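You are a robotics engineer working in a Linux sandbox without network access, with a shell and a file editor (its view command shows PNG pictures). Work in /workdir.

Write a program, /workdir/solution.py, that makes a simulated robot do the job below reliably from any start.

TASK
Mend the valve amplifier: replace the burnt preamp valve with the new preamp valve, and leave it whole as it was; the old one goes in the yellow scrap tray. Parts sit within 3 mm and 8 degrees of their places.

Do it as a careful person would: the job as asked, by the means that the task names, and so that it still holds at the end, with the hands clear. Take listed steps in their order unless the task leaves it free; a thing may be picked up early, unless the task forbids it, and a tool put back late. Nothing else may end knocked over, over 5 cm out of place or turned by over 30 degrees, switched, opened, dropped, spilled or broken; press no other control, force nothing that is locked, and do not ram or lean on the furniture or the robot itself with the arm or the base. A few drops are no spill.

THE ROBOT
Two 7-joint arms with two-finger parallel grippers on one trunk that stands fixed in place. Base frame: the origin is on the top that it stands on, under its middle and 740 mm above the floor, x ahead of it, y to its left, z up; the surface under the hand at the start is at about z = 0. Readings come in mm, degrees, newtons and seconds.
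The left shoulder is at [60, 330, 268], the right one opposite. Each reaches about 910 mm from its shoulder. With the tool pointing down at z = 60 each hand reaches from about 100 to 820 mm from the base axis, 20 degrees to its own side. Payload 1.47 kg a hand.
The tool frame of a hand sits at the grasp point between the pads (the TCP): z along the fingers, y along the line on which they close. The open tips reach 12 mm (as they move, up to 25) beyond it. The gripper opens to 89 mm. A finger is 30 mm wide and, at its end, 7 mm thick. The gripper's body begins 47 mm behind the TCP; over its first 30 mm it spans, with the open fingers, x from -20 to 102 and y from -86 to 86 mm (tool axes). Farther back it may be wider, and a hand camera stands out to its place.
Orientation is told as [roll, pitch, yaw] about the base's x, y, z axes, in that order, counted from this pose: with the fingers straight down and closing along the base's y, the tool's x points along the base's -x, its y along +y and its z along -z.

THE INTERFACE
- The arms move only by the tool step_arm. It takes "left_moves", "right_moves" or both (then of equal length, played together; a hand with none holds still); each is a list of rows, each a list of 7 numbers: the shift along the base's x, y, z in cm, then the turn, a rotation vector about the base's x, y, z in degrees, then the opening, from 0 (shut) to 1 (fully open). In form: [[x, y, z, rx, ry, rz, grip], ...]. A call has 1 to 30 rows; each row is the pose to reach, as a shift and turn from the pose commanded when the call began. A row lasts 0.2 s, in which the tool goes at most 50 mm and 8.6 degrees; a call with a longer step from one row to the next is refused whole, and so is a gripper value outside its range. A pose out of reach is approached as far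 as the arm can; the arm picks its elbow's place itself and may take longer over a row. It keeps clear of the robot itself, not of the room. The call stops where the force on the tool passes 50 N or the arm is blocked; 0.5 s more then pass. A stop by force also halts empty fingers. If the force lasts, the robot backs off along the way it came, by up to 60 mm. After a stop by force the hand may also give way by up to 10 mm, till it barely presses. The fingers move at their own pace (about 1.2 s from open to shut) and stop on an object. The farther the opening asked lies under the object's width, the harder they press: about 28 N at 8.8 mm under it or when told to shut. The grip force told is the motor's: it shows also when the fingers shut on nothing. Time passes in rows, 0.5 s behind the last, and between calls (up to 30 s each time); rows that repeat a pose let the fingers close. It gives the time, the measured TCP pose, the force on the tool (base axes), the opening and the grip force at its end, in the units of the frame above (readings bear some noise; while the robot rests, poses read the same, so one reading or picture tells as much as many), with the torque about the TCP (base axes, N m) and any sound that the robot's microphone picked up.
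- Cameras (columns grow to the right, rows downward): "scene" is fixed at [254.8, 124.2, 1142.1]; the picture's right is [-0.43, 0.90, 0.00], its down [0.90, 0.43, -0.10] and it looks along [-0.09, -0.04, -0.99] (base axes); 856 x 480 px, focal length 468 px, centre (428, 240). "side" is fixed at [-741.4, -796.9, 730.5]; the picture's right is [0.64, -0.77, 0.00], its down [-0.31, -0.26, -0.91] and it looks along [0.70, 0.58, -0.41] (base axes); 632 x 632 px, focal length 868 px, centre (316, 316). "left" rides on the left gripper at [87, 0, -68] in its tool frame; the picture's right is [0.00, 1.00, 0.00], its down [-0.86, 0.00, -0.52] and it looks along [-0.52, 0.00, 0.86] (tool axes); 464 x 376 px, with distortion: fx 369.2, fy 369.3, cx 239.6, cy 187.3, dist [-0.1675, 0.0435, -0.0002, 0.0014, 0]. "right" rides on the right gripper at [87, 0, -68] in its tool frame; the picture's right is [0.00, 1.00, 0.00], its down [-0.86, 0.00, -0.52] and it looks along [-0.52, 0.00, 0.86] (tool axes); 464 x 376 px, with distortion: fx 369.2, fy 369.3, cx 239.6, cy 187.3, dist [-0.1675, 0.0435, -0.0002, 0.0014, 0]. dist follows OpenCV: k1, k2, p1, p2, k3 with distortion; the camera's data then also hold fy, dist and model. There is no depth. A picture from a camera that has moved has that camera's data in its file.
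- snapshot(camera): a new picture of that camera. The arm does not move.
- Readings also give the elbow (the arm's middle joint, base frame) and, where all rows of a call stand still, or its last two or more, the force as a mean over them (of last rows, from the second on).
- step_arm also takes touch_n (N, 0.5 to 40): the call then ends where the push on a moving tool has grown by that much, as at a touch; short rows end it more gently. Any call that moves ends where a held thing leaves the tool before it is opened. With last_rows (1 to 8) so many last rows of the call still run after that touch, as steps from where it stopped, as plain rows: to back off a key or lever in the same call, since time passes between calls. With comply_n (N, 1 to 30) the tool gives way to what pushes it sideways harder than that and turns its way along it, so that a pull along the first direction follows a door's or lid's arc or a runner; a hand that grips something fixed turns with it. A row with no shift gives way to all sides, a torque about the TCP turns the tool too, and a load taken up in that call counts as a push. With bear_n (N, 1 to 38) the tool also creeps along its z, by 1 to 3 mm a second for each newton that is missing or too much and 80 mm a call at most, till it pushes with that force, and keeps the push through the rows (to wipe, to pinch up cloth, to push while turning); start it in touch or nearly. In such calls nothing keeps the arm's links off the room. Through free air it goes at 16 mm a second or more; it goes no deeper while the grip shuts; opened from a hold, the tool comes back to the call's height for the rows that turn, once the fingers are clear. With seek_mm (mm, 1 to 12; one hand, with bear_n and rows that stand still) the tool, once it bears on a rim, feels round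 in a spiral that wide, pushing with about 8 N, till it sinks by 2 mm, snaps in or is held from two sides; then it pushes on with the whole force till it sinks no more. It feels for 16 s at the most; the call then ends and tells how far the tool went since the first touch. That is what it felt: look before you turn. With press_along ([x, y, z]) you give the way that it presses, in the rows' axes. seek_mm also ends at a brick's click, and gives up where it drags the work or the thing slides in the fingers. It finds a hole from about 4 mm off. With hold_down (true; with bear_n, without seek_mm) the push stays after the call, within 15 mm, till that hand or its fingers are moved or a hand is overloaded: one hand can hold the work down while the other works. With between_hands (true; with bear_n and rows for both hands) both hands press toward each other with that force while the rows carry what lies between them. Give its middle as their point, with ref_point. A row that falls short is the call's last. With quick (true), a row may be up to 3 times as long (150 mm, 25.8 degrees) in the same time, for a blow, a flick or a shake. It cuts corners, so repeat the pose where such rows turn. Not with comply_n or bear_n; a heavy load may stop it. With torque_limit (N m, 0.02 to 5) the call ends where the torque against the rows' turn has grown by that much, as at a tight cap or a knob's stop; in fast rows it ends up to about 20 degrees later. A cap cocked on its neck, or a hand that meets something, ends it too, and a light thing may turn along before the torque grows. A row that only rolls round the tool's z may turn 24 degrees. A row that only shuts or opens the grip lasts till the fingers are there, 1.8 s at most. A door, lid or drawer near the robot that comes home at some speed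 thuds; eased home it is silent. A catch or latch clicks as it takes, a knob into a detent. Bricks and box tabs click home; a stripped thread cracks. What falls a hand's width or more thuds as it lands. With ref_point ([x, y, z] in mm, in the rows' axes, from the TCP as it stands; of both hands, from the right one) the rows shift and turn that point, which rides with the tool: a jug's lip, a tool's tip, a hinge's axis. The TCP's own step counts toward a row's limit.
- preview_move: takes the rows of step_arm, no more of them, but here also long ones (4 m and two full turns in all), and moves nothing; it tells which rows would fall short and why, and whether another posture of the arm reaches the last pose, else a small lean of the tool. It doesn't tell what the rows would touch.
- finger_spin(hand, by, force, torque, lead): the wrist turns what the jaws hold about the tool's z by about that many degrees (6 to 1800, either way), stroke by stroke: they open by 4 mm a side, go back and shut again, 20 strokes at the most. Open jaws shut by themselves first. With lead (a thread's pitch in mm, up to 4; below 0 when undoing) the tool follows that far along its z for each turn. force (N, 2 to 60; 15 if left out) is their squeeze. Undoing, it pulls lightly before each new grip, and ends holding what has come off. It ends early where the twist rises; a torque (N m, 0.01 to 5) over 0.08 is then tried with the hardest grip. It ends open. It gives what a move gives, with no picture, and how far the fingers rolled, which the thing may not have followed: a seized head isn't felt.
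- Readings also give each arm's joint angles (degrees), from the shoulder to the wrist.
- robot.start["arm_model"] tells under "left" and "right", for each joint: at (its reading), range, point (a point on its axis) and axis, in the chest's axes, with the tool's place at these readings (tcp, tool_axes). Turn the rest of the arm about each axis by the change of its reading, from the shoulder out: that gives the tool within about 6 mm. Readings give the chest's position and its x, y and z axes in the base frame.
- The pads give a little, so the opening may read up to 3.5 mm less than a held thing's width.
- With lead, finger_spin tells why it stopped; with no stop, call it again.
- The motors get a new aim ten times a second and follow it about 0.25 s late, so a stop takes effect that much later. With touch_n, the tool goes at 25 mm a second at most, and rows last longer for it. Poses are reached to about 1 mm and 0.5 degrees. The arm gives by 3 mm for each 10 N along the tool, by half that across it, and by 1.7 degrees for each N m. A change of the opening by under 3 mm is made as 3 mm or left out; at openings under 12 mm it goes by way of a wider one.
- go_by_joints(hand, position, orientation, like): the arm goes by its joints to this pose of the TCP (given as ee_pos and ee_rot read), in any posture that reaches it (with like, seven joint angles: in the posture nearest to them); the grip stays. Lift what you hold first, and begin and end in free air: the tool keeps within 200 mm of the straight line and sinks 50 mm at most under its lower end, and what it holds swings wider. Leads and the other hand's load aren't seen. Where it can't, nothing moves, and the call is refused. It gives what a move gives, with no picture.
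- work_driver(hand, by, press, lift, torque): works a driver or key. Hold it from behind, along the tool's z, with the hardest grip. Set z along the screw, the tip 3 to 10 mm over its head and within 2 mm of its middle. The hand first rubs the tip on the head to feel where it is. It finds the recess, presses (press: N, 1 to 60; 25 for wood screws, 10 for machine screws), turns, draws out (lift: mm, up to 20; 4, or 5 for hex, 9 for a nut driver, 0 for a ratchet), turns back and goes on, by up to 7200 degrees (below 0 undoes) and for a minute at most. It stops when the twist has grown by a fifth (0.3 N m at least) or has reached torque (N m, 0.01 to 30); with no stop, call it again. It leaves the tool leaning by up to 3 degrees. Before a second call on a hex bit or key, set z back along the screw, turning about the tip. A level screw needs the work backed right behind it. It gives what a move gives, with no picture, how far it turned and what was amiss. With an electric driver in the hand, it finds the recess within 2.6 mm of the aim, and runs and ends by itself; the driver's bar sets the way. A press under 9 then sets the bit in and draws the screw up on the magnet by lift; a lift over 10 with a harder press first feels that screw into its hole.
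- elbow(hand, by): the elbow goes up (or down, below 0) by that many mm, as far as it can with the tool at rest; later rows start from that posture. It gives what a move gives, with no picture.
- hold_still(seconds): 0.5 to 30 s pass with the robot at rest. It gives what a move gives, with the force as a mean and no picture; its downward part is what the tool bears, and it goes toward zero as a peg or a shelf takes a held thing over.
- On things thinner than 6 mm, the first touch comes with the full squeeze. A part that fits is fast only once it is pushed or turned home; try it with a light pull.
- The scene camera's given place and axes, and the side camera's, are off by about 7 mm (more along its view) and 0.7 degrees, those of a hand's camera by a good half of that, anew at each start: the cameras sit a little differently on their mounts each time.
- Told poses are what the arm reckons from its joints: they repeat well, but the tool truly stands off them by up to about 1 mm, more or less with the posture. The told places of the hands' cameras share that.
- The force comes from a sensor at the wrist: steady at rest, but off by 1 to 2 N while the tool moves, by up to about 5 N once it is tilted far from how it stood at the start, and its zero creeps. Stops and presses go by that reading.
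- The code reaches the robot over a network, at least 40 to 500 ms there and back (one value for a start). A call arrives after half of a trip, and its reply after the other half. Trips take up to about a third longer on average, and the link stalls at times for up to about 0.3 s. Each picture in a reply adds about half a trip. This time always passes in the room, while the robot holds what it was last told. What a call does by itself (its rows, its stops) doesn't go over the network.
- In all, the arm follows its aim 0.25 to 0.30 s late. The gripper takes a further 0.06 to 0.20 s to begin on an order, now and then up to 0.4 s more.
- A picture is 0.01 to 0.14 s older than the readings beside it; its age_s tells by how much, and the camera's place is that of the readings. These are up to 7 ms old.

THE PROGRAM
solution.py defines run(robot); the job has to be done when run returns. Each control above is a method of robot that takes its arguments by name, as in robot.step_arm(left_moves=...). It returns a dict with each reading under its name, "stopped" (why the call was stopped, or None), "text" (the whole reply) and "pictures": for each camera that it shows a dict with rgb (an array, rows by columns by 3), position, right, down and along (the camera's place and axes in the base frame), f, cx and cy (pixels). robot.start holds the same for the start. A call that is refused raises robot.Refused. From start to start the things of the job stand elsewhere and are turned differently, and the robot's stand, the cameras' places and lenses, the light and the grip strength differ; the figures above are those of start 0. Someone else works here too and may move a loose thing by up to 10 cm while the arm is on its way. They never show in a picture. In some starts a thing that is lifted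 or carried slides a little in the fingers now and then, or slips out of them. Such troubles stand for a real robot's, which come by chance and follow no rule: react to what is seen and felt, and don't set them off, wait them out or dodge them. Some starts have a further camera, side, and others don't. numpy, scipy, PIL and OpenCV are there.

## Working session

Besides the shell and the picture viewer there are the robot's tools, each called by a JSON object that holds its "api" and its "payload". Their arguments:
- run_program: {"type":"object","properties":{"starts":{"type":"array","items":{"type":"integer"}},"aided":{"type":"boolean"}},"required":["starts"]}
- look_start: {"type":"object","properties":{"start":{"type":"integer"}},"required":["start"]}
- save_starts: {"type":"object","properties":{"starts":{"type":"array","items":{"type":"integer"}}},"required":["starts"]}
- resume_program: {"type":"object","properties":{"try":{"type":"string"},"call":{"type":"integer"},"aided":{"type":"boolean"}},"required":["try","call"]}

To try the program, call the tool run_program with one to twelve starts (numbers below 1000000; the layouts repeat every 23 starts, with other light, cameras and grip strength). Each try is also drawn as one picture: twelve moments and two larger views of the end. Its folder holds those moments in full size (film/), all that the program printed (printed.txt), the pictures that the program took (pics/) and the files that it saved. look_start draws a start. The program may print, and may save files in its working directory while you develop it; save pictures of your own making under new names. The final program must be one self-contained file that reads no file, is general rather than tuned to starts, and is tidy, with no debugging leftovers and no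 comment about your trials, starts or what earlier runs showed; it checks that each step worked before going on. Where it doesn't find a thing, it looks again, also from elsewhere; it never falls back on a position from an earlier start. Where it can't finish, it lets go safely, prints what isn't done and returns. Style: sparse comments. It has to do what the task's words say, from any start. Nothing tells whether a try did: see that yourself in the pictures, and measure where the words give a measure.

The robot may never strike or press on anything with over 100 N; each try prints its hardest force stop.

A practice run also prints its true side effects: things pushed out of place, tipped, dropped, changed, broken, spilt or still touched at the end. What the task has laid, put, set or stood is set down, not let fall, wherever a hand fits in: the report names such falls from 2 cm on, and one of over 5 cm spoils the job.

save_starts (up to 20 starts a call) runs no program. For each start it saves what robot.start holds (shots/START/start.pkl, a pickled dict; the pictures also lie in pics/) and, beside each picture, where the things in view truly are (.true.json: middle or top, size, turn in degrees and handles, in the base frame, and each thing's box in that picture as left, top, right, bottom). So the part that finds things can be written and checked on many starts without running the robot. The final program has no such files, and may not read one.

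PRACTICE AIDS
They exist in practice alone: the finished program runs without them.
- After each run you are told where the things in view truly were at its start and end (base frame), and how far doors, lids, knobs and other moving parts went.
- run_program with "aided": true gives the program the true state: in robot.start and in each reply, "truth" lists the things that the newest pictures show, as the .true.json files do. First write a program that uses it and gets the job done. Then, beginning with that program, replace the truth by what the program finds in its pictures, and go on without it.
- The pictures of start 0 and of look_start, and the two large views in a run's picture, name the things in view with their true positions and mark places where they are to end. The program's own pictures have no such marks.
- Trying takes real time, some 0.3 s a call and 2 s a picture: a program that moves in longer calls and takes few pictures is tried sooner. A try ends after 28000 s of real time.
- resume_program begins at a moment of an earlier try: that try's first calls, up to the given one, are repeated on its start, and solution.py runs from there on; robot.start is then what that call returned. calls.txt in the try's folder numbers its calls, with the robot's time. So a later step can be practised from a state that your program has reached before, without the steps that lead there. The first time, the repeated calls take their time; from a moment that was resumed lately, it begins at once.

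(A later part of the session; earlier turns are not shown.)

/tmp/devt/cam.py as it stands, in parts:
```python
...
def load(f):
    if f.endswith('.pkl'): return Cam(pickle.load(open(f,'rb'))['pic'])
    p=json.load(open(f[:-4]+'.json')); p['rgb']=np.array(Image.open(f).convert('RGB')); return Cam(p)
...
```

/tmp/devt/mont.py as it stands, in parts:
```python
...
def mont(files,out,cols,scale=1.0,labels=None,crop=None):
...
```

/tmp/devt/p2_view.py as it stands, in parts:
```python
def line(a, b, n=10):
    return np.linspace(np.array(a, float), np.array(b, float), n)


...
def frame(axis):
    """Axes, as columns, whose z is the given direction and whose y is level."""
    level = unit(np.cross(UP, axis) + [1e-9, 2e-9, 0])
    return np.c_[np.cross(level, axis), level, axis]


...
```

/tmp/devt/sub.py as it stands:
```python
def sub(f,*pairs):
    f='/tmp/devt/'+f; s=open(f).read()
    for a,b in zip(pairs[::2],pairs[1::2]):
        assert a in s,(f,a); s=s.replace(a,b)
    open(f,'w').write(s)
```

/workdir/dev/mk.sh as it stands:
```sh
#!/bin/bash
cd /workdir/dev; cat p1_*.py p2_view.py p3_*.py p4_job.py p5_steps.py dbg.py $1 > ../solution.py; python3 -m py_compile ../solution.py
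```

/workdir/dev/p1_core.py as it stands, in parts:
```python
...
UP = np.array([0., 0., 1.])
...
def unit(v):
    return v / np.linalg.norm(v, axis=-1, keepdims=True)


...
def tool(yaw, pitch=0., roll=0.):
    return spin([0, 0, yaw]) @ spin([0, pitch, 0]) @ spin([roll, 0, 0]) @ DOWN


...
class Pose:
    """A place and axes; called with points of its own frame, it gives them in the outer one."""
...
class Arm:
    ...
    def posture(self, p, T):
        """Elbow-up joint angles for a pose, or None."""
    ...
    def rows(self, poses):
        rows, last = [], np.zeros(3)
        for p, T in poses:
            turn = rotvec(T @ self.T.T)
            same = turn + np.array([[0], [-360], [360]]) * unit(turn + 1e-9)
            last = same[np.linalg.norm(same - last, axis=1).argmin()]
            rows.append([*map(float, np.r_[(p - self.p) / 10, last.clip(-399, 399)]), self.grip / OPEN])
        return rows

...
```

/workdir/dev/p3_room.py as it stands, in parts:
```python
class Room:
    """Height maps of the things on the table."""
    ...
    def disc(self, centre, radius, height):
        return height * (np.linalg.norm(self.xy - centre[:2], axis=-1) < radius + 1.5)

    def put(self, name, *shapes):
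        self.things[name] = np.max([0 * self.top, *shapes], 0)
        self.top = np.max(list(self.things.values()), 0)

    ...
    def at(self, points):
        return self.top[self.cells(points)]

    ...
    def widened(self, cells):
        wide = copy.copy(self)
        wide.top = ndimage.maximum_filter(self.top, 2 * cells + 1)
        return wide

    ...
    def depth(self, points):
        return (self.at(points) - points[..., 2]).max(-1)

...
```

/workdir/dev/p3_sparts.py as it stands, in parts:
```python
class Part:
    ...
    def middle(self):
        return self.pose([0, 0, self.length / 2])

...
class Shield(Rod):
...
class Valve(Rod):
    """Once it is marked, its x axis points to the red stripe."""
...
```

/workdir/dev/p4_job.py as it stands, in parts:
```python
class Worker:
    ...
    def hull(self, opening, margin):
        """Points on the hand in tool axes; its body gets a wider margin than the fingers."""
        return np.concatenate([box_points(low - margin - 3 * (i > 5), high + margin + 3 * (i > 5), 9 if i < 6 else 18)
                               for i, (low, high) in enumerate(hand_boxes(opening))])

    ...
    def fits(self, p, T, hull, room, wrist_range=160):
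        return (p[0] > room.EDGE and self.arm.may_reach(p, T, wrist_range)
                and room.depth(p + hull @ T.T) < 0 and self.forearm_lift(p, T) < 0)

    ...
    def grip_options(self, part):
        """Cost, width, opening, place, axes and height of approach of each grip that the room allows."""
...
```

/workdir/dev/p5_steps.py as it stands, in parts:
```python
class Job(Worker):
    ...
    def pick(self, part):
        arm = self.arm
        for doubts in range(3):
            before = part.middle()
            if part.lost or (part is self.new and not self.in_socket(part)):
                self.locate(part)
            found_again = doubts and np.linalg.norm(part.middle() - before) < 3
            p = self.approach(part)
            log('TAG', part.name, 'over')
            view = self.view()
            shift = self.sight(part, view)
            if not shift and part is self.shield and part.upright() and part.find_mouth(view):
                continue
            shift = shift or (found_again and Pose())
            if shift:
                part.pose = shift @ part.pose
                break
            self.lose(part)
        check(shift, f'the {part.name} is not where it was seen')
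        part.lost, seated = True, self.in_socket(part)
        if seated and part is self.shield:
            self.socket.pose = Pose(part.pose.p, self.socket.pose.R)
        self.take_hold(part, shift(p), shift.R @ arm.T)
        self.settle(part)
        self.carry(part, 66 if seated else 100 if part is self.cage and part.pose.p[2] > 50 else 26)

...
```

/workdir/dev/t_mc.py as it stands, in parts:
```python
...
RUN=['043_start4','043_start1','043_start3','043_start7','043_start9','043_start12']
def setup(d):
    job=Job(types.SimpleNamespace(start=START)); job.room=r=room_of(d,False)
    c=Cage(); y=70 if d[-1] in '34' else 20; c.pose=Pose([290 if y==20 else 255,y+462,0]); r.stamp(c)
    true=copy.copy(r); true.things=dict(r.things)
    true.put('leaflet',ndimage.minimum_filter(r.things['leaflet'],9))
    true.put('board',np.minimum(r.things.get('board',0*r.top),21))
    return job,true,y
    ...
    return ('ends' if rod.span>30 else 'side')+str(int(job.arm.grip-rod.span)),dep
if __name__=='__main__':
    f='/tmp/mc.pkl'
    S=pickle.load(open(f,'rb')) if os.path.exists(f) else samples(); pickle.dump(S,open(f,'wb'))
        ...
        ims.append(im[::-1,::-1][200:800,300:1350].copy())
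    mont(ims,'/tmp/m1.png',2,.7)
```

{"api": "run_program", "payload": {"starts": [271,273,274,275,276,277,278,279,280,281], "aided": true}}

```text
start 271: the program ran to its end; ended at 1597 s after 844 calls; force stops 0; side effects: none; picture: runs/044_start271/film.png
truly, at the start (base frame, mm): new preamp valve middle [35.0, -217.0, 10.0], turned 95.0 degrees; power valve middle [135.0, 20.0, 100.0], turned -90.0 degrees; rectifier valve middle [135.0, -36.0, 96.0], turned -90.0 degrees; valve shield middle [135.0, 76.0, 89.0], turned -90.0 degrees; valve cage middle [135.0, 20.0, 115.0], turned -90.0 degrees; yellow scrap tray top [265.0, -332.0, 4.0], turned 90.0 degrees; amplifier leaflet middle [447.0, 123.0, 133.0], turned -94.0 degrees; valve amplifier middle [158.0, 20.0, 59.0], turned -90.0 degrees; blue mini plug middle [374.0, -152.0, 5.0], turned 90.0 degrees; blue mini plug middle [374.0, -328.0, 5.0], turned 90.0 degrees; yellow scrap tray middle [265.0, -332.0, 13.0], turned -90.0 degrees; blue harness lead middle [449.0, -169.0, 2.0]; blue mini plug middle [374.0, -292.0, 5.0], turned 90.0 degrees; blue mini plug middle [374.0, -188.0, 5.0], turned 90.0 degrees; blue mini plug middle [374.0, -258.0, 5.0], turned 90.0 degrees; blue mini plug middle [374.0, -222.0, 5.0], turned 90.0 degrees
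truly, at the end (base frame, mm): new preamp valve middle [135.0, 76.0, 89.0], turned -89.0 degrees; power valve middle [135.0, 20.0, 100.0], turned -90.0 degrees; rectifier valve middle [135.0, -36.0, 96.0], turned -90.0 degrees; valve shield middle [267.0, 239.0, 29.0], turned -28.0 degrees; valve cage middle [294.0, 482.0, 55.0], turned -90.0 degrees; burnt preamp valve middle [267.0, -331.0, 31.0], turned -92.0 degrees; yellow scrap tray top [265.0, -332.0, 4.0], turned 90.0 degrees; amplifier leaflet middle [447.0, 123.0, 133.0], turned -94.0 degrees; valve amplifier middle [158.0, 20.0, 59.0], turned -90.0 degrees; red mini plug middle [374.0, 512.0, 5.0], turned 90.0 degrees
Trouble: the arm was stopped on its way.
Trouble: the new valve is out of reach.
Trouble: the new valve is out of reach.
Trouble: the arm was stopped on its way.
Trouble: the arm was stopped on its way.
Trouble: the fingers met something over the shield.
Trouble: the arm was stopped on its way.
Trouble: the shield is not where it was seen.
Trouble: the shield is not where it was seen.
Trouble: the socket is out of reach.
Not done: put the shield back, put the cage back.

start 273: the program ran to its end; ended at 470 s after 274 calls; force stops 0; side effects: am burnt was dropped, not set down; picture: runs/044_start273/film.png
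truly, at the start (base frame, mm): new preamp valve middle [108.0, -210.0, 27.0], turned 6.0 degrees; valve cage middle [135.0, 70.0, 115.0], turned -90.0 degrees; yellow scrap tray top [265.0, -282.0, 4.0], turned 90.0 degrees; amplifier leaflet middle [444.0, 186.0, 133.0], turned -93.0 degrees; valve amplifier middle [158.0, 70.0, 59.0], turned -90.0 degrees; blue mini plug middle [374.0, -172.0, 5.0], turned 90.0 degrees; blue mini plug middle [374.0, -138.0, 5.0], turned 90.0 degrees; blue mini plug middle [374.0, -208.0, 5.0], turned 90.0 degrees; blue mini plug middle [374.0, -102.0, 5.0], turned 90.0 degrees; blue mini plug middle [374.0, -242.0, 5.0], turned 90.0 degrees; blue mini plug middle [374.0, -278.0, 5.0], turned 90.0 degrees; blue harness lead middle [449.0, -189.0, 2.0]; blue harness lead middle [449.0, -119.0, 2.0]; yellow scrap tray middle [265.0, -282.0, 13.0], turned -90.0 degrees; blue harness lead middle [449.0, -259.0, 2.0]
truly, at the end (base frame, mm): new preamp valve middle [136.0, 126.0, 89.0], turned -90.0 degrees; valve cage middle [135.0, 70.0, 115.0], turned -90.0 degrees; burnt preamp valve middle [266.0, -283.0, 14.0], turned -61.0 degrees; yellow scrap tray top [265.0, -282.0, 4.0], turned 90.0 degrees; valve amplifier middle [158.0, 70.0, 59.0], turned -90.0 degrees; spare valve board middle [116.0, -149.0, 11.0], turned -98.0 degrees; amplifier leaflet middle [444.0, 186.0, 133.0], turned -93.0 degrees; blue mini plug middle [374.0, -102.0, 5.0], turned 90.0 degrees; blue mini plug middle [374.0, -138.0, 5.0], turned 90.0 degrees
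Trouble: the arm was stopped on its way.
Trouble: the arm was stopped on its way.
The amplifier is mended.

start 274: the program ran to its end; ended at 507 s after 293 calls; force stops 0; side effects: none; picture: runs/044_start274/film.png
truly, at the start (base frame, mm): new preamp valve middle [146.0, -201.0, 39.0], turned 45.0 degrees; valve cage middle [135.0, 20.0, 115.0], turned -90.0 degrees; yellow scrap tray top [265.0, -332.0, 4.0], turned 90.0 degrees; amplifier leaflet middle [464.0, 131.0, 133.0], turned -85.0 degrees; valve amplifier middle [158.0, 20.0, 59.0], turned -90.0 degrees; blue mini plug middle [374.0, -152.0, 5.0], turned 90.0 degrees; blue mini plug middle [374.0, -292.0, 5.0], turned 90.0 degrees; blue mini plug middle [374.0, -328.0, 5.0], turned 90.0 degrees; blue mini plug middle [374.0, -258.0, 5.0], turned 90.0 degrees; blue harness lead middle [449.0, -169.0, 2.0]; yellow scrap tray middle [265.0, -332.0, 13.0], turned -90.0 degrees; blue mini plug middle [374.0, -222.0, 5.0], turned 90.0 degrees; blue mini plug middle [374.0, -188.0, 5.0], turned 90.0 degrees; blue harness lead middle [449.0, -309.0, 2.0]; blue harness lead middle [449.0, -239.0, 2.0]
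truly, at the end (base frame, mm): new preamp valve middle [136.0, 76.0, 89.0], turned -90.0 degrees; valve cage middle [135.0, 20.0, 115.0], turned -90.0 degrees; burnt preamp valve middle [267.0, -333.0, 31.0], turned -71.0 degrees; yellow scrap tray top [265.0, -332.0, 4.0], turned 90.0 degrees; valve amplifier middle [158.0, 20.0, 59.0], turned -90.0 degrees; spare valve board middle [110.0, -197.0, 11.0], turned -89.0 degrees; amplifier leaflet middle [464.0, 131.0, 133.0], turned -85.0 degrees; blue mini plug middle [374.0, -152.0, 5.0], turned 90.0 degrees; blue mini plug middle [375.0, -188.0, 5.0], turned 90.0 degrees
Trouble: the arm was stopped on its way.
Trouble: the arm was stopped on its way.
The amplifier is mended.

start 275: the program ran to its end; ended at 587 s after 384 calls; force stops 0; side effects: am burnt was dropped, not set down; picture: runs/044_start275/film.png
truly, at the start (base frame, mm): new preamp valve middle [156.0, -260.0, 39.0], turned 83.0 degrees; power valve middle [135.0, 20.0, 100.0], turned -90.0 degrees; rectifier valve middle [135.0, -36.0, 96.0], turned -90.0 degrees; valve shield middle [135.0, 76.0, 89.0], turned -90.0 degrees; valve cage middle [135.0, 20.0, 115.0], turned -90.0 degrees; yellow scrap tray top [265.0, -332.0, 4.0], turned 90.0 degrees; amplifier leaflet middle [459.0, 124.0, 133.0], turned -87.0 degrees; blue mini plug middle [374.0, -328.0, 5.0], turned 90.0 degrees; blue mini plug middle [374.0, -292.0, 5.0], turned 90.0 degrees; blue harness lead middle [449.0, -310.0, 2.0]; yellow scrap tray middle [265.0, -332.0, 13.0], turned -90.0 degrees; blue mini plug middle [374.0, -258.0, 5.0], turned 90.0 degrees; blue mini plug middle [374.0, -222.0, 5.0], turned 90.0 degrees; blue harness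 lead middle [449.0, -240.0, 2.0]; blue mini plug middle [374.0, -188.0, 5.0], turned 90.0 degrees; valve amplifier middle [158.0, 20.0, 59.0], turned -90.0 degrees
truly, at the end (base frame, mm): new preamp valve middle [156.0, -260.0, 39.0], turned 83.0 degrees; power valve middle [135.0, 20.0, 100.0], turned -90.0 degrees; rectifier valve middle [135.0, -36.0, 96.0], turned -90.0 degrees; valve shield middle [265.0, 239.0, 29.0], turned -41.0 degrees; valve cage middle [294.0, 482.0, 55.0], turned -90.0 degrees; burnt preamp valve middle [270.0, -332.0, 31.0], turned -89.0 degrees; yellow scrap tray top [265.0, -332.0, 4.0], turned 90.0 degrees; amplifier leaflet middle [459.0, 124.0, 133.0], turned -87.0 degrees; valve amplifier middle [158.0, 20.0, 59.0], turned -90.0 degrees; blue mini plug middle [374.0, -152.0, 5.0], turned 90.0 degrees; blue mini plug middle [374.0, -188.0, 5.0], turned 90.0 degrees; blue harness lead middle [449.0, -170.0, 2.0]; blue mini plug middle [374.0, -222.0, 5.0], turned 90.0 degrees
Trouble: the shield did not come up.
Trouble: the arm was stopped on its way.
Trouble: the burnt valve is nowhere to be seen.
Trouble: the burnt valve is nowhere to be seen.
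Trouble: the burnt valve is nowhere to be seen.
Trouble: the burnt valve is nowhere to be seen.
Trouble: the burnt valve is nowhere to be seen.
Not done: put the burnt valve in the scrap tray, fit the new valve, put the shield back, put the cage back.

start 276: the program ran to its end; ended at 658 s after 360 calls; force stops 0; side effects: am burnt was dropped, not set down; picture: runs/044_start276/film.png
truly, at the start (base frame, mm): new preamp valve middle [107.0, -235.0, 39.0], turned -140.0 degrees; valve cage middle [135.0, 20.0, 115.0], turned -90.0 degrees; yellow scrap tray top [265.0, -332.0, 4.0], turned 90.0 degrees; amplifier leaflet middle [458.0, 176.0, 133.0], turned -109.0 degrees; valve amplifier middle [158.0, 20.0, 59.0], turned -90.0 degrees; blue mini plug middle [374.0, -222.0, 5.0], turned 90.0 degrees; blue mini plug middle [374.0, -258.0, 5.0], turned 90.0 degrees; blue mini plug middle [374.0, -188.0, 5.0], turned 90.0 degrees; blue mini plug middle [374.0, -292.0, 5.0], turned 90.0 degrees; blue mini plug middle [374.0, -152.0, 5.0], turned 90.0 degrees; yellow scrap tray middle [265.0, -332.0, 13.0], turned -90.0 degrees; blue mini plug middle [374.0, -328.0, 5.0], turned 90.0 degrees; blue harness lead middle [449.0, -240.0, 2.0]; blue harness lead middle [449.0, -170.0, 2.0]; blue harness lead middle [449.0, -310.0, 2.0]; spare valve board middle [111.0, -202.0, 11.0], turned -77.0 degrees
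truly, at the end (base frame, mm): new preamp valve middle [107.0, -235.0, 39.0], turned -140.0 degrees; power valve middle [135.0, 20.0, 100.0], turned -90.0 degrees; rectifier valve middle [135.0, -36.0, 96.0], turned -90.0 degrees; valve shield middle [271.0, 246.0, 29.0], turned -45.0 degrees; valve cage middle [291.0, 489.0, 55.0], turned -90.0 degrees; burnt preamp valve middle [277.0, -302.0, 15.0], turned -97.0 degrees; yellow scrap tray top [265.0, -332.0, 4.0], turned 90.0 degrees; valve amplifier middle [158.0, 20.0, 59.0], turned -90.0 degrees; amplifier leaflet middle [458.0, 176.0, 133.0], turned -109.0 degrees; blue mini plug middle [374.0, -152.0, 5.0], turned 90.0 degrees; blue mini plug middle [374.0, -188.0, 5.0], turned 90.0 degrees; spare valve board middle [111.0, -202.0, 11.0], turned -77.0 degrees; blue harness lead middle [449.0, -170.0, 2.0]; blue mini plug middle [374.0, -222.0, 5.0], turned 90.0 degrees
Trouble: the arm was stopped on its way.
Trouble: the burnt valve is nowhere to be seen.
Trouble: the burnt valve is nowhere to be seen.
Trouble: the burnt valve is nowhere to be seen.
Trouble: the burnt valve is nowhere to be seen.
Trouble: the burnt valve is nowhere to be seen.
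Not done: put the burnt valve in the scrap tray, fit the new valve, put the shield back, put the cage back.

start 277: the program ran to its end; ended at 368 s after 211 calls; force stops 0; side effects: none; picture: runs/044_start277/film.png
truly, at the start (base frame, mm): new preamp valve middle [131.0, -202.0, 39.0], turned -113.0 degrees; power valve middle [135.0, 20.0, 100.0], turned -90.0 degrees; rectifier valve middle [135.0, -36.0, 96.0], turned -90.0 degrees; valve shield middle [135.0, 76.0, 89.0], turned -90.0 degrees; valve cage middle [135.0, 20.0, 115.0], turned -90.0 degrees; yellow scrap tray top [265.0, -332.0, 4.0], turned 90.0 degrees; amplifier leaflet middle [460.0, 141.0, 133.0], turned -88.0 degrees; valve amplifier middle [158.0, 20.0, 59.0], turned -90.0 degrees; blue mini plug middle [374.0, -152.0, 5.0], turned 90.0 degrees; blue harness lead middle [449.0, -169.0, 2.0]; blue mini plug middle [374.0, -188.0, 5.0], turned 90.0 degrees; blue mini plug middle [374.0, -222.0, 5.0], turned 90.0 degrees; blue mini plug middle [374.0, -258.0, 5.0], turned 90.0 degrees; blue harness lead middle [449.0, -239.0, 2.0]; blue mini plug middle [374.0, -292.0, 5.0], turned 90.0 degrees; blue mini plug middle [374.0, -328.0, 5.0], turned 90.0 degrees
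truly, at the end (base frame, mm): new preamp valve middle [134.0, 76.0, 89.0], turned -88.0 degrees; power valve middle [135.0, 20.0, 100.0], turned -90.0 degrees; rectifier valve middle [135.0, -36.0, 96.0], turned -90.0 degrees; valve shield middle [135.0, 76.0, 89.0], turned -85.0 degrees; valve cage middle [135.0, 20.0, 115.0], turned -90.0 degrees; burnt preamp valve middle [264.0, -330.0, 14.0], turned -179.0 degrees; yellow scrap tray top [265.0, -332.0, 4.0], turned 90.0 degrees; valve amplifier middle [158.0, 20.0, 59.0], turned -90.0 degrees; spare valve board middle [88.0, -197.0, 11.0], turned -93.0 degrees; amplifier leaflet middle [460.0, 141.0, 133.0], turned -88.0 degrees; blue mini plug middle [374.0, -152.0, 5.0], turned 90.0 degrees; blue mini plug middle [374.0, -188.0, 5.0], turned 90.0 degrees
Trouble: the shield did not come up.
Trouble: the arm was stopped on its way.
The amplifier is mended.

start 278: the program ran to its end; ended at 514 s after 301 calls; force stops 0; side effects: none; picture: runs/044_start278/film.png
truly, at the start (base frame, mm): new preamp valve middle [115.0, -221.0, 39.0], turned 76.0 degrees; power valve middle [135.0, 70.0, 100.0], turned -90.0 degrees; rectifier valve middle [135.0, 14.0, 96.0], turned -90.0 degrees; valve cage middle [135.0, 70.0, 115.0], turned -90.0 degrees; yellow scrap tray top [265.0, -282.0, 4.0], turned 90.0 degrees; amplifier leaflet middle [466.0, 230.0, 133.0], turned -84.0 degrees; blue mini plug middle [374.0, -138.0, 5.0], turned 90.0 degrees; blue mini plug middle [374.0, -102.0, 5.0], turned 90.0 degrees; blue mini plug middle [374.0, -172.0, 5.0], turned 90.0 degrees; blue mini plug middle [374.0, -208.0, 5.0], turned 90.0 degrees; blue harness lead middle [449.0, -119.0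, 2.0]; blue mini plug middle [374.0, -242.0, 5.0], turned 90.0 degrees; blue harness lead middle [449.0, -189.0, 2.0]; valve amplifier middle [158.0, 70.0, 59.0], turned -90.0 degrees; blue mini plug middle [374.0, -278.0, 5.0], turned 90.0 degrees; blue harness lead middle [449.0, -259.0, 2.0]
truly, at the end (base frame, mm): new preamp valve middle [135.0, 126.0, 89.0], turned -89.0 degrees; power valve middle [135.0, 70.0, 100.0], turned -90.0 degrees; rectifier valve middle [135.0, 14.0, 96.0], turned -90.0 degrees; valve cage middle [135.0, 70.0, 115.0], turned -90.0 degrees; burnt preamp valve middle [278.0, -271.0, 15.0], turned -140.0 degrees; yellow scrap tray top [265.0, -282.0, 4.0], turned 90.0 degrees; valve amplifier middle [158.0, 70.0, 59.0], turned -90.0 degrees; spare valve board middle [127.0, -186.0, 11.0], turned -105.0 degrees; blue mini plug middle [374.0, -102.0, 5.0], turned 90.0 degrees; amplifier leaflet middle [466.0, 230.0, 133.0], turned -84.0 degrees; blue mini plug middle [374.0, -138.0, 5.0], turned 90.0 degrees
Trouble: the arm was stopped on its way.
Trouble: the new valve did not come up.
Trouble: the arm was stopped on its way.
The amplifier is mended.

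start 279: the program ran to its end; ended at 520 s after 296 calls; force stops 0; side effects: none; picture: runs/044_start279/film.png
truly, at the start (base frame, mm): new preamp valve middle [148.0, -101.0, 27.0], turned -39.0 degrees; power valve middle [135.0, 70.0, 100.0], turned -90.0 degrees; rectifier valve middle [135.0, 14.0, 96.0], turned -90.0 degrees; valve shield middle [135.0, 126.0, 89.0], turned -90.0 degrees; valve cage middle [135.0, 70.0, 115.0], turned -90.0 degrees; yellow scrap tray top [265.0, -282.0, 4.0], turned 90.0 degrees; amplifier leaflet middle [450.0, 165.0, 133.0], turned -97.0 degrees; blue mini plug middle [374.0, -102.0, 5.0], turned 90.0 degrees; blue mini plug middle [374.0, -138.0, 5.0], turned 90.0 degrees; valve amplifier middle [158.0, 70.0, 59.0], turned -90.0 degrees; blue mini plug middle [374.0, -172.0, 5.0], turned 90.0 degrees; blue harness lead middle [449.0, -119.0, 2.0]; blue mini plug middle [374.0, -208.0, 5.0], turned 90.0 degrees; blue harness lead middle [449.0, -189.0, 2.0]; blue mini plug middle [374.0, -242.0, 5.0], turned 90.0 degrees; blue mini plug middle [374.0, -278.0, 5.0], turned 90.0 degrees
truly, at the end (base frame, mm): new preamp valve middle [165.0, 148.0, 71.0], turned 179.0 degrees; power valve middle [135.0, 70.0, 100.0], turned -90.0 degrees; rectifier valve middle [135.0, 14.0, 96.0], turned -90.0 degrees; valve shield middle [183.0, 710.0, 13.0], turned 150.0 degrees; valve cage middle [255.0, 530.0, 55.0], turned -90.0 degrees; burnt preamp valve middle [264.0, -283.0, 31.0], turned -88.0 degrees; yellow scrap tray top [265.0, -282.0, 4.0], turned 90.0 degrees; valve amplifier middle [158.0, 70.0, 59.0], turned -90.0 degrees; amplifier leaflet middle [450.0, 165.0, 133.0], turned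 -97.0 degrees; spare valve board middle [92.0, -160.0, 11.0], turned -92.0 degrees
Trouble: the arm was stopped on its way.
Trouble: the new valve slipped out.
Trouble: the new valve is out of reach.
Trouble: the new valve is out of reach.
Trouble: the new valve is out of reach.
Trouble: the new valve is out of reach.
Trouble: the new valve is out of reach.
Not done: fit the new valve, put the shield back, put the cage back.

start 280: the program ran to its end; ended at 445 s after 305 calls; force stops 0; side effects: am burnt was dropped, not set down; picture: runs/044_start280/film.png
truly, at the start (base frame, mm): new preamp valve middle [142.0, -214.0, 27.0], turned 44.0 degrees; power valve middle [135.0, 70.0, 100.0], turned -90.0 degrees; rectifier valve middle [135.0, 14.0, 96.0], turned -90.0 degrees; valve cage middle [135.0, 70.0, 115.0], turned -90.0 degrees; yellow scrap tray top [265.0, -282.0, 4.0], turned 90.0 degrees; amplifier leaflet middle [453.0, 154.0, 133.0], turned -87.0 degrees; blue mini plug middle [374.0, -138.0, 5.0], turned 90.0 degrees; blue mini plug middle [374.0, -102.0, 5.0], turned 90.0 degrees; blue mini plug middle [374.0, -172.0, 5.0], turned 90.0 degrees; blue mini plug middle [374.0, -208.0, 5.0], turned 90.0 degrees; blue harness lead middle [449.0, -120.0, 2.0]; blue harness lead middle [449.0, -190.0, 2.0]; valve amplifier middle [158.0, 70.0, 59.0], turned -90.0 degrees; blue mini plug middle [374.0, -242.0, 5.0], turned 90.0 degrees; blue mini plug middle [374.0, -278.0, 5.0], turned 90.0 degrees
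truly, at the end (base frame, mm): new preamp valve middle [142.0, -214.0, 27.0], turned 44.0 degrees; power valve middle [135.0, 70.0, 100.0], turned -90.0 degrees; rectifier valve middle [135.0, 14.0, 96.0], turned -90.0 degrees; valve cage middle [255.0, 531.0, 55.0], turned -90.0 degrees; burnt preamp valve middle [232.0, -250.0, 15.0], turned 82.0 degrees; yellow scrap tray top [265.0, -282.0, 4.0], turned 90.0 degrees; blue mini plug middle [374.0, -242.0, 5.0], turned 90.0 degrees; blue mini plug middle [374.0, -208.0, 5.0], turned 90.0 degrees; blue mini plug middle [374.0, -278.0, 5.0], turned 90.0 degrees; blue harness lead middle [449.0, -260.0, 2.0]; blue harness lead middle [449.0, -190.0, 2.0]; blue mini plug middle [374.0, -172.0, 5.0], turned 90.0 degrees; blue mini plug middle [374.0, -138.0, 5.0], turned 90.0 degrees; blue harness lead middle [449.0, -120.0, 2.0]; blue mini plug middle [374.0, -102.0, 5.0], turned 90.0 degrees; yellow scrap tray middle [265.0, -282.0, 13.0], turned -90.0 degrees
Trouble: the shield did not come up.
Trouble: the arm was stopped on its way.
Trouble: the burnt valve is nowhere to be seen.
Trouble: the burnt valve is out of reach.
Trouble: the burnt valve is out of reach.
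Trouble: the burnt valve is out of reach.
Trouble: the burnt valve is nowhere to be seen.
Not done: put the burnt valve in the scrap tray, fit the new valve, put the shield back, put the cage back.

start 281: the program ran to its end; ended at 606 s after 348 calls; force stops 0; side effects: am burnt was dropped, not set down; picture: runs/044_start281/film.png
truly, at the start (base frame, mm): new preamp valve middle [112.0, -139.0, 24.0], turned 14.0 degrees; power valve middle [135.0, 20.0, 100.0], turned -90.0 degrees; valve shield middle [135.0, 76.0, 89.0], turned -90.0 degrees; valve cage middle [135.0, 20.0, 115.0], turned -90.0 degrees; yellow scrap tray top [265.0, -332.0, 4.0], turned 90.0 degrees; amplifier leaflet middle [443.0, 118.0, 133.0], turned -92.0 degrees; blue mini plug middle [374.0, -222.0, 5.0], turned 90.0 degrees; blue mini plug middle [374.0, -188.0, 5.0], turned 90.0 degrees; blue mini plug middle [374.0, -258.0, 5.0], turned 90.0 degrees; blue mini plug middle [374.0, -152.0, 5.0], turned 90.0 degrees; blue mini plug middle [374.0, -292.0, 5.0], turned 90.0 degrees; valve amplifier middle [158.0, 20.0, 59.0], turned -90.0 degrees; blue mini plug middle [374.0, -328.0, 5.0], turned 90.0 degrees; blue harness lead middle [449.0, -239.0, 2.0]; blue harness lead middle [449.0, -169.0, 2.0]; yellow scrap tray middle [265.0, -332.0, 13.0], turned -90.0 degrees
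truly, at the end (base frame, mm): new preamp valve middle [135.0, 76.0, 89.0], turned -90.0 degrees; power valve middle [135.0, 20.0, 100.0], turned -90.0 degrees; valve shield middle [135.0, 76.0, 89.0], turned -90.0 degrees; valve cage middle [135.0, 20.0, 115.0], turned -90.0 degrees; burnt preamp valve middle [272.0, -329.0, 14.0], turned -168.0 degrees; yellow scrap tray top [265.0, -332.0, 4.0], turned 90.0 degrees; valve amplifier middle [158.0, 20.0, 59.0], turned -90.0 degrees; spare valve board middle [88.0, -213.0, 11.0], turned -89.0 degrees; amplifier leaflet middle [443.0, 118.0, 133.0], turned -92.0 degrees; blue mini plug middle [374.0, -152.0, 5.0], turned 90.0 degrees; blue mini plug middle [374.0, -188.0, 5.0], turned 90.0 degrees
Trouble: the arm was stopped on its way.
Trouble: the arm was stopped on its way.
The amplifier is mended.
```

```bash
cd /workdir/runs; for s in 275 276 280; do echo == $s; awk '/DROP burnt/{f=1} f' 044_start$s/log.txt | grep -E '^(DROP|TROUBLE|lead|found|grasp|sight)' | cut -c1-160 | head -24; done; echo; for s in 271 279; do echo == $s; awk '/snap new_valve/{f=1} f' 044_start$s/log.txt | grep -E '^(DROP|TROUBLE|lead|found|grasp|sight)' | cut -c1-160 | head -100; done
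```

```text
== 275
DROP burnt valve [268.7, -333.4, 78.7]
TROUBLE the arm was stopped on its way
lead [ 120.59 -281.86    0.    224.64   47.23] -2.1
found [ 168.68 -253.01    0.     16.48   90.  ] -5.03 | T [270.0, -332.0, 31.0] -89.0 0
TROUBLE the burnt valve is nowhere to be seen | T [270.0, -332.0, 31.0] -89.0 0
TROUBLE the burnt valve is nowhere to be seen | T [270.0, -332.0, 31.0] -89.0 0
TROUBLE the burnt valve is nowhere to be seen | T [270.0, -332.0, 31.0] -89.0 0
TROUBLE the burnt valve is nowhere to be seen | T [270.0, -332.0, 31.0] -89.0 0
TROUBLE the burnt valve is nowhere to be seen | T [270.0, -332.0, 31.0] -89.0 0
== 276
DROP burnt valve [252.6, -338.2, 183.4]
TROUBLE the arm was stopped on its way
TROUBLE the burnt valve is nowhere to be seen | T [277.0, -302.0, 15.0] -97.0 90
TROUBLE the burnt valve is nowhere to be seen | T [277.0, -302.0, 15.0] -97.0 90
TROUBLE the burnt valve is nowhere to be seen | T [277.0, -302.0, 15.0] -97.0 90
TROUBLE the burnt valve is nowhere to be seen | T [277.0, -302.0, 15.0] -97.0 90
TROUBLE the burnt valve is nowhere to be seen | T [277.0, -302.0, 15.0] -97.0 90
== 280
DROP burnt valve [280.5, -281.5, 100.2]
TROUBLE the arm was stopped on its way
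TROUBLE the burnt valve is nowhere to be seen | T [232.0, -250.0, 15.0] 82.0 90
lead [ 244.6  -251.3     4.    345.66   90.  ] 2.19
found [ 244.59 -251.41    4.    -15.2    90.  ] 1.72 | T [232.0, -250.0, 15.0] 82.0 90
TROUBLE the burnt valve is out of reach | T [232.0, -250.0, 15.0] 82.0 90
lead [ 244.61 -250.92    4.    346.17   90.  ] 2.49
found [ 244.45 -251.51    4.    344.86   90.  ] 1.68 | T [232.0, -250.0, 15.0] 82.0 90
TROUBLE the burnt valve is out of reach | T [232.0, -250.0, 15.0] 82.0 90
lead [ 244.51 -251.04    4.    345.64   90.  ] 2.54
found [ 244.27 -251.61    4.    -14.99   90.  ] 1.61 | T [232.0, -250.0, 15.0] 82.0 90
TROUBLE the burnt valve is out of reach | T [232.0, -250.0, 15.0] 82.0 90
TROUBLE the burnt valve is nowhere to be seen | T [232.0, -250.0, 15.0] 82.0 90

== 271
lead [  23.38 -214.36    0.    184.73   90.  ] 5.76
found [  22.92 -215.98    0.    181.85   90.  ] 3.48 | T [35.0, -217.0, 10.0] 95.0 90
grasp 341.68 29 [  28.2  -209.16   30.95] [-18.    -0.29   1.83] 42.0
sight [-2.58 -5.94  0.  ] -7.88 | T [57.0, -147.0, 11.0] -173.0 90
lead [  56.62 -159.34    0.    275.94   90.  ] 2.09
found [  57.18 -158.81    0.    276.7    90.  ] 2.2 | T [57.0, -147.0, 11.0] -173.0 90
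grasp 250.36 32 [  50.82 -142.95   31.53] [ -9.   -10.12  96.31] 42.0
sight [0. 0. 0.] -31.2 | T [57.0, -147.0, 11.0] -173.0 90
lead [  58.13 -158.64    0.    276.26   90.  ] 2.82
found [  57.4  -158.89    0.    276.82   90.  ] 1.72 | T [57.0, -147.0, 11.0] -173.0 90
grasp 250.4 32 [  51.   -143.04   31.53] [ -9.   -10.13  96.43] 42.0
sight [0. 0. 0.] -31.2 | T [57.0, -147.0, 11.0] -173.0 90
DROP new valve [183.2, 62.8, 175.9]
TROUBLE the arm was stopped on its way | T [169.0, 50.0, 71.0] 54.0 90
lead [179.54  43.56  60.   325.81  90.  ] 0.88
found [178.46  43.3   60.   323.75  90.  ] 1.47 | T [169.0, 50.0, 71.0] 54.0 90
TROUBLE the new valve is out of reach | T [169.0, 50.0, 71.0] 54.0 90
lead [178.17  42.41  60.   322.41  90.  ] 1.76
found [178.76  43.25  60.   324.61  90.  ] -0.74 | T [169.0, 50.0, 71.0] 54.0 90
TROUBLE the new valve is out of reach | T [169.0, 50.0, 71.0] 54.0 90
lead [179.01  42.54  60.   320.57  90.  ] 0.6
found [178.16  42.84  60.   322.61  90.  ] -1.91 | T [169.0, 50.0, 71.0] 54.0 90
lead [178.58  42.92  60.   324.66  90.  ] -1.3
found [178.12  42.45  60.   323.02  90.  ] -1.12 | T [169.0, 50.0, 71.0] 54.0 90
grasp 839.1 29 [147.09  65.81  89.29] [ -6.45 -19.3  -36.6 ] 55.75
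sight [3.12 1.06 0.  ] -1.96 | T [169.0, 50.0, 71.0] 54.0 90
found [162.17 637.59   0.   243.19  90.  ] 2.99 | T [168.0, 649.0, 10.0] -28.0 90
grasp 147.09 39 [165.73 644.63  31.83] [ 12.13 -19.71  62.38] 42.0
sight [0.15 0.53 0.  ] -2.85 | T [168.0, 649.0, 10.0] -28.0 90
found [166.4  649.99   0.     4.45   0.  ] 1.14 | T [165.0, 651.0, 27.0] -15.0 0
grasp 15.77 39 [166.4  649.99  48.  ] [ 0.    0.   50.43] 42.0
sight [-0.92  2.1   0.  ] -2.55 | T [165.0, 651.0, 27.0] -15.0 0
TROUBLE the arm was stopped on its way | T [142.0, 91.0, 131.0] -76.0 0
found [ 304.69 -185.5     0.     -9.9     0.  ] 1.72 | T [303.0, -187.0, 27.0] -66.0 0
grasp 14.08 39 [ 304.69 -185.5    48.  ] [ 0.    0.   27.43] 42.0
sight [ 0.14 -2.08  0.  ] -3.14 | T [303.0, -187.0, 27.0] -66.0 0
grasp 13.68 44 [266.77 239.57  50.5 ] [ 0.    0.   45.05] 42.0
DROP shield [146.8, 136.3, 167.4]
TROUBLE the arm was stopped on its way | T [168.0, 189.0, 13.0] 0.0 90
lead [165.41 161.91   0.   265.18  75.48] 2.3
found [169.39 164.     0.   268.2   79.58] 5.02 | T [168.0, 189.0, 13.0] 0.0 90
grasp 217.54 44 [174.6  187.32  40.16] [-17.65   1.53 -92.25] 42.0
sight [ 7.56 -2.5   0.18] -0.74 | T [168.0, 189.0, 13.0] 0.0 90
TROUBLE the fingers met something over the shield | T [168.0, 189.0, 13.0] 0.0 90
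lead [167.12 162.83   0.   269.36  79.93] 5.03
found [169.82 161.31   0.   269.51  85.69] 5.7 | T [168.0, 189.0, 13.0] 0.0 90
grasp 293.64 44 [174.79 218.07  32.45] [-10.17  10.26 -91.04] 42.0
sight [6.15 4.1  4.28] -1.45 | T [168.0, 189.0, 13.0] 0.0 90
grasp 86.19 44 [160.92 638.26  31.54] [ 40.66  29.86 -98.74] 42.0
sight [ 0.  0. -0.] -31.1 | T [172.0, 650.0, 13.0] -14.0 90
lead [177.58 677.     0.    79.17  90.  ] 3.79
found [178.45 676.04   0.    74.88  90.  ] 6.51 | T [172.0, 650.0, 13.0] -14.0 90
grasp 87.67 44 [173.33 657.11  31.23] [ -29.26  -22.4  -102.04] 42.0
sight [-0.19 -0.22  0.  ] -15.08 | T [172.0, 650.0, 13.0] -14.0 90
lead [177.53 676.61   0.    76.28  90.  ] 4.25
found [178.08 676.15   0.    75.68  90.  ] 5.65 | T [172.0, 650.0, 13.0] -14.0 90
grasp 87.67 44 [173.23 657.15  31.23] [ -29.04  -22.56 -101.26] 42.0
sight [-7.15  2.7   0.  ] -16.24 | T [172.0, 650.0, 13.0] -14.0 90
TROUBLE the arm was stopped on its way | T [73.0, 736.0, 22.0] 46.0 102
lead [ 84.37 721.86   0.   316.14  90.  ] 0.47
found [ 46.28 761.54  -0.   137.15  90.  ] 4.34 | T [65.0, 743.0, 13.0] 46.0 90
grasp 87.66 44 [ 60.65 748.21  31.23] [-11.96 -30.48 -41.71] 42.0
sight [-1.15 -0.5   0.  ] -7.44 | T [65.0, 743.0, 13.0] 46.0 90
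lead [ 85.74 723.58   0.   316.49  90.  ] 7.54
found [ 83.87 722.48   0.   314.69  90.  ] 4.26 | T [65.0, 743.0, 13.0] 46.0 90
grasp 87.37 44 [ 70.08 736.42  31.23] [ 37.39 -15.61 130.38] 42.0
sight [-7.6  -7.83  0.  ] -16.79 | T [65.0, 743.0, 13.0] 46.0 90
lead [ 84.06 722.85   0.   313.03  90.  ] 5.59
found [ 46.41 762.31  -0.   136.45  90.  ] 6.47 | T [65.0, 743.0, 13.0] 46.0 90
grasp 87.66 44 [ 60.62 748.8   31.23] [-12.15 -30.43 -42.39] 42.0
sight [-2.75  1.61  0.  ] -13.09 | T [65.0, 743.0, 13.0] 46.0 90
TROUBLE the shield is not where it was seen | T [65.0, 743.0, 13.0] 46.0 90
lead [ 85.57 723.86   0.   316.15  90.  ] 7.12
found [ 83.58 722.24   0.   314.23  90.  ] 4.09 | T [65.0, 743.0, 13.0] 46.0 90
grasp 87.37 44 [ 69.91 736.29  31.23] [ 37.26 -15.73 129.95] 42.0
sight [17.23 14.58  0.  ] -16.66 | T [65.0, 743.0, 13.0] 46.0 90
lead [ 83.76 722.82   0.   312.9   90.  ] 6.19
found [ 46.36 762.1   -0.   137.02  90.  ] 5.74 | T [65.0, 743.0, 13.0] 46.0 90
grasp 87.66 44 [ 60.7  748.74  31.23] [-12.   -30.47 -41.83] 42.0
sight [-6.67 -1.44  0.  ] -13.55 | T [65.0, 743.0, 13.0] 46.0 90
lead [ 85.75 723.25   0.   315.72  90.  ] 7.62
found [ 83.58 722.61   0.   315.13  90.  ] 4.87 | T [65.0, 743.0, 13.0] 46.0 90
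grasp 87.37 44 [ 69.69 736.44  31.23] [ 37.51 -15.49 130.8 ] 42.0
sight [-8.06 -6.94  0.  ] -17.01 | T [65.0, 743.0, 13.0] 46.0 90
TROUBLE the shield is not where it was seen | T [65.0, 743.0, 13.0] 46.0 90
lead [ 83.35 722.62   0.   312.34  90.  ] 6.36
found [ 46.58 762.35  -0.   136.68  90.  ] 6.29 | T [65.0, 743.0, 13.0] 46.0 90
grasp 87.66 44 [ 60.84 748.9   31.23] [-12.09 -30.45 -42.17] 42.0
sight [-2.98 -3.13  0.  ] -5.56 | T [65.0, 743.0, 13.0] 46.0 90
grasp 13.68 44 [164.9  650.79  49.25] [0.   0.   0.05] 42.0
grasp 0.01 44 [150.23 650.41  50.19] [  0. -46.   0.] 42.0
grasp 89.12 44 [158.14 644.58  31.93] [ 12.62 -30.3   43.83] 42.0
sight [ 7.69 -1.08 -0.  ] -16.07 | T [167.0, 653.0, 13.0] 137.0 90
lead [146.71 631.4    0.   226.77  90.  ] 5.03
found [148.53 631.09   0.   228.11  90.  ] 4.56 | T [167.0, 653.0, 13.0] 137.0 90
grasp 87.92 44 [161.63 645.68  31.23] [ 13.43 -30.08  46.83] 42.0
sight [0.54 1.49 0.  ] -15.77 | T [167.0, 653.0, 13.0] 137.0 90
grasp 13.68 44 [165.6  651.78  51.11] [0.   0.   0.05] 42.0
TROUBLE the socket is out of reach | T [165.0, 652.0, 55.0] 77.0 0
== 279
lead [149.96 -99.22   0.    -9.43   0.  ] 0.38
found [148.83 -97.78   0.     6.53   0.  ] 0.97 | T [148.0, -101.0, 27.0] -39.0 0
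grasp 21.36 39 [148.83 -97.78  51.  ] [ 0.    0.   79.43] 42.0
sight [ 0.93 -1.47  0.  ] -0.45 | T [148.0, -101.0, 27.0] -39.0 0
DROP new valve [136.2, 126.9, 129.5]
TROUBLE the new valve slipped out | T [165.0, 148.0, 71.0] 179.0 90
lead [166.2  136.13  60.   273.71  90.  ] 3.18
found [166.15 136.52  60.   270.24  90.  ] 4.28 | T [165.0, 148.0, 71.0] 179.0 90
TROUBLE the new valve is out of reach | T [165.0, 148.0, 71.0] 179.0 90
lead [165.31 136.42  60.   271.9   90.  ] 2.31
found [165.95 136.54  60.   269.94  90.  ] 4.07 | T [165.0, 148.0, 71.0] 179.0 90
TROUBLE the new valve is out of reach | T [165.0, 148.0, 71.0] 179.0 90
lead [165.22 136.95  60.   272.13  90.  ] 2.65
found [165.64 136.53  60.   270.67  90.  ] 3.83 | T [165.0, 148.0, 71.0] 179.0 90
TROUBLE the new valve is out of reach | T [165.0, 148.0, 71.0] 179.0 90
lead [164.85 136.39  60.   271.22  90.  ] 2.89
found [164.97 136.77  60.   271.75  90.  ] 4.16 | T [165.0, 148.0, 71.0] 179.0 90
TROUBLE the new valve is out of reach | T [165.0, 148.0, 71.0] 179.0 90
lead [164.25 136.5   60.   270.15  90.  ] 3.23
found [165.37 136.48  60.   272.22  90.  ] 3.2 | T [165.0, 148.0, 71.0] 179.0 90
TROUBLE the new valve is out of reach | T [165.0, 148.0, 71.0] 179.0 90
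```

```bash
cd /workdir/dev; python3 - <<'E'
from sub import sub
sub('p1_core.py',"""            same = turn + np.array([[0], [-360], [360]]) * unit(turn + 1e-9)
""","""            same = turn + np.array([[0], [-360], [360]]) * unit((turn if np.linalg.norm(turn) > 3 else last) + 1e-9)
""")
sub('p5_steps.py',"np.linalg.norm(part.middle() - before) < 3","np.linalg.norm(part.middle() - before) < 6")
E
cat > t_mc3.py <<'E'
from t_mc import *
import t_mc
def setup2(d):
    job,true,y=setup(d)
    for r in(job.room,true): r.put('socket',r.disc(np.array([135,y+56]),11.5,68))
    return job,true,y
def deck():
    rng=np.random.default_rng(0); out=[]
    for d in RUN:
        job,true,y=setup2(d); dist=ndimage.distance_transform_edt(true.top<62)*3
        def gap(m,a,rod):
            pts=m+np.linspace(-1,1,9)[:,None]*(rod.length/2-8)*[np.cos(a),np.sin(a)]
            return ndimage.map_coordinates(dist,((pts-Room.CORNER)/3).T,order=1).min()-rod.width/2
        k=0
        while k<12:
            kind=rng.integers(3); rod=Shield() if kind==0 else Valve('new valve')
            m=np.array([150,y+40])+rng.normal(0,[30,60]); ang=rng.random()*2*np.pi
            if gap(m,ang,rod)<0 or true.at(m)!=60: continue
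            v=np.array([-np.sin(ang),np.cos(ang)]); hit=False
            for s in range(int(rng.exponential(60))):
                if gap(m+v,ang,rod)<0: hit=True; break
                m=m+v
            if hit and rng.random()<.5:
                for s in range(60):
                    o=[(gap(m+v*.7,ang+e,rod),e) for e in (-.04,.04,0)]; gg,e=max(o)
                    if gg<0: break
                    m=m+v*.7; ang+=e
            if true.at(m)!=60: continue
            out.append((d,kind,m,ang,hit,60)); k+=1
    return out
def test(s):
    d,kind,m,ang,hit=s[:5]; lev=s[5] if len(s)>5 else 0; job,true,y=setup2(d); rod=Shield() if kind==0 else Valve('new valve')
    ax=np.array([np.cos(ang),np.sin(ang),0]); P=Pose(np.r_[m,lev+rod.width/2]-ax*rod.length/2,frame(ax))
    def can(P):
        rod.pose=P; seen=set()
        for c,span,o,p,T,h in sorted(job.grip_options(rod),key=lambda o:o[0]):
            if id(T) in seen: continue
            seen.add(id(T))
            if len(seen)>25: break
            if job.arm.posture(p,T) is not None: return c
        return None
    c=can(P)
    if c is not None: return (0 if c<560 else 1),None
    shut=job.hull(0,1); across=P.R[:,1]
    for kindm,moves in ((2,[ax*k for k in(15,-15,30,-30,50,-50)]),(3,[across*k for k in(10,-10,20,-20,35,-35)])):
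      for mv in moves:
        Q=Pose(P.p+mv,P.R); pts=Q(np.linspace(6,rod.length-6,8)[:,None]*UP)
        if true.at(Q([0,0,27]))!=lev or true.widened(2).depth(pts)>-3: continue
        ok=False
        for turn,lean,roll,al in product((0,90,180,270),(0,20,-20),(0,20,-20),(0,12,-12)):
            T=tool(np.degrees(ang)+turn,lean,roll); p=np.r_[m,lev+rod.width]+ax*al-T[:,2]*25+UP*3
            if all(job.fits(p+mv*k,T,shut,job.room,178) for k in(0,.5,1)) and job.arm.posture(p,T) is not None: ok=True; break
        if ok and (c:=can(Q)) is not None: return kindm,mv
    return 9,None
if __name__=='__main__':
    S=pickle.load(open('/tmp/mc.pkl','rb'))+deck()
    with Pool(2) as p: R=p.map(test,S,4)
    print(sorted(collections.Counter((len(s),r[0]) for s,r in zip(S,R)).items()))
    ims=[]
    for d in RUN:
        job,true,y=setup2(d); im=cv2.resize(cv2.applyColorMap(np.uint8(np.clip(np.sqrt(true.top)*14,0,255)),cv2.COLORMAP_BONE),None,fx=3,fy=3)
        for s,r in zip(S,R):
            if s[0]==d and (r[0] or len(s)>5):
                e=[((s[2]+k*27*np.array([np.cos(s[3]),np.sin(s[3])])-Room.CORNER)[::-1]+1).astype(int) for k in(-1,1)]
                cv2.line(im,tuple(map(int,e[0])),tuple(map(int,e[1])),{9:(255,0,0),3:(255,0,255),2:(0,200,255),1:(255,200,0),0:(0,160,0)}[r[0]],5)
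        ims.append(im[::-1,::-1][250:750,400:1300].copy())
    mont(ims,'/tmp/m1.png',2,.8)
E
OMP_NUM_THREADS=1 python3 t_mc3.py
```

```text
[((5, 0), 166), ((5, 1), 35), ((5, 2), 19), ((5, 3), 5), ((5, 9), 15), ((6, 0), 34), ((6, 1), 13), ((6, 2), 6), ((6, 3), 2), ((6, 9), 17)]
```

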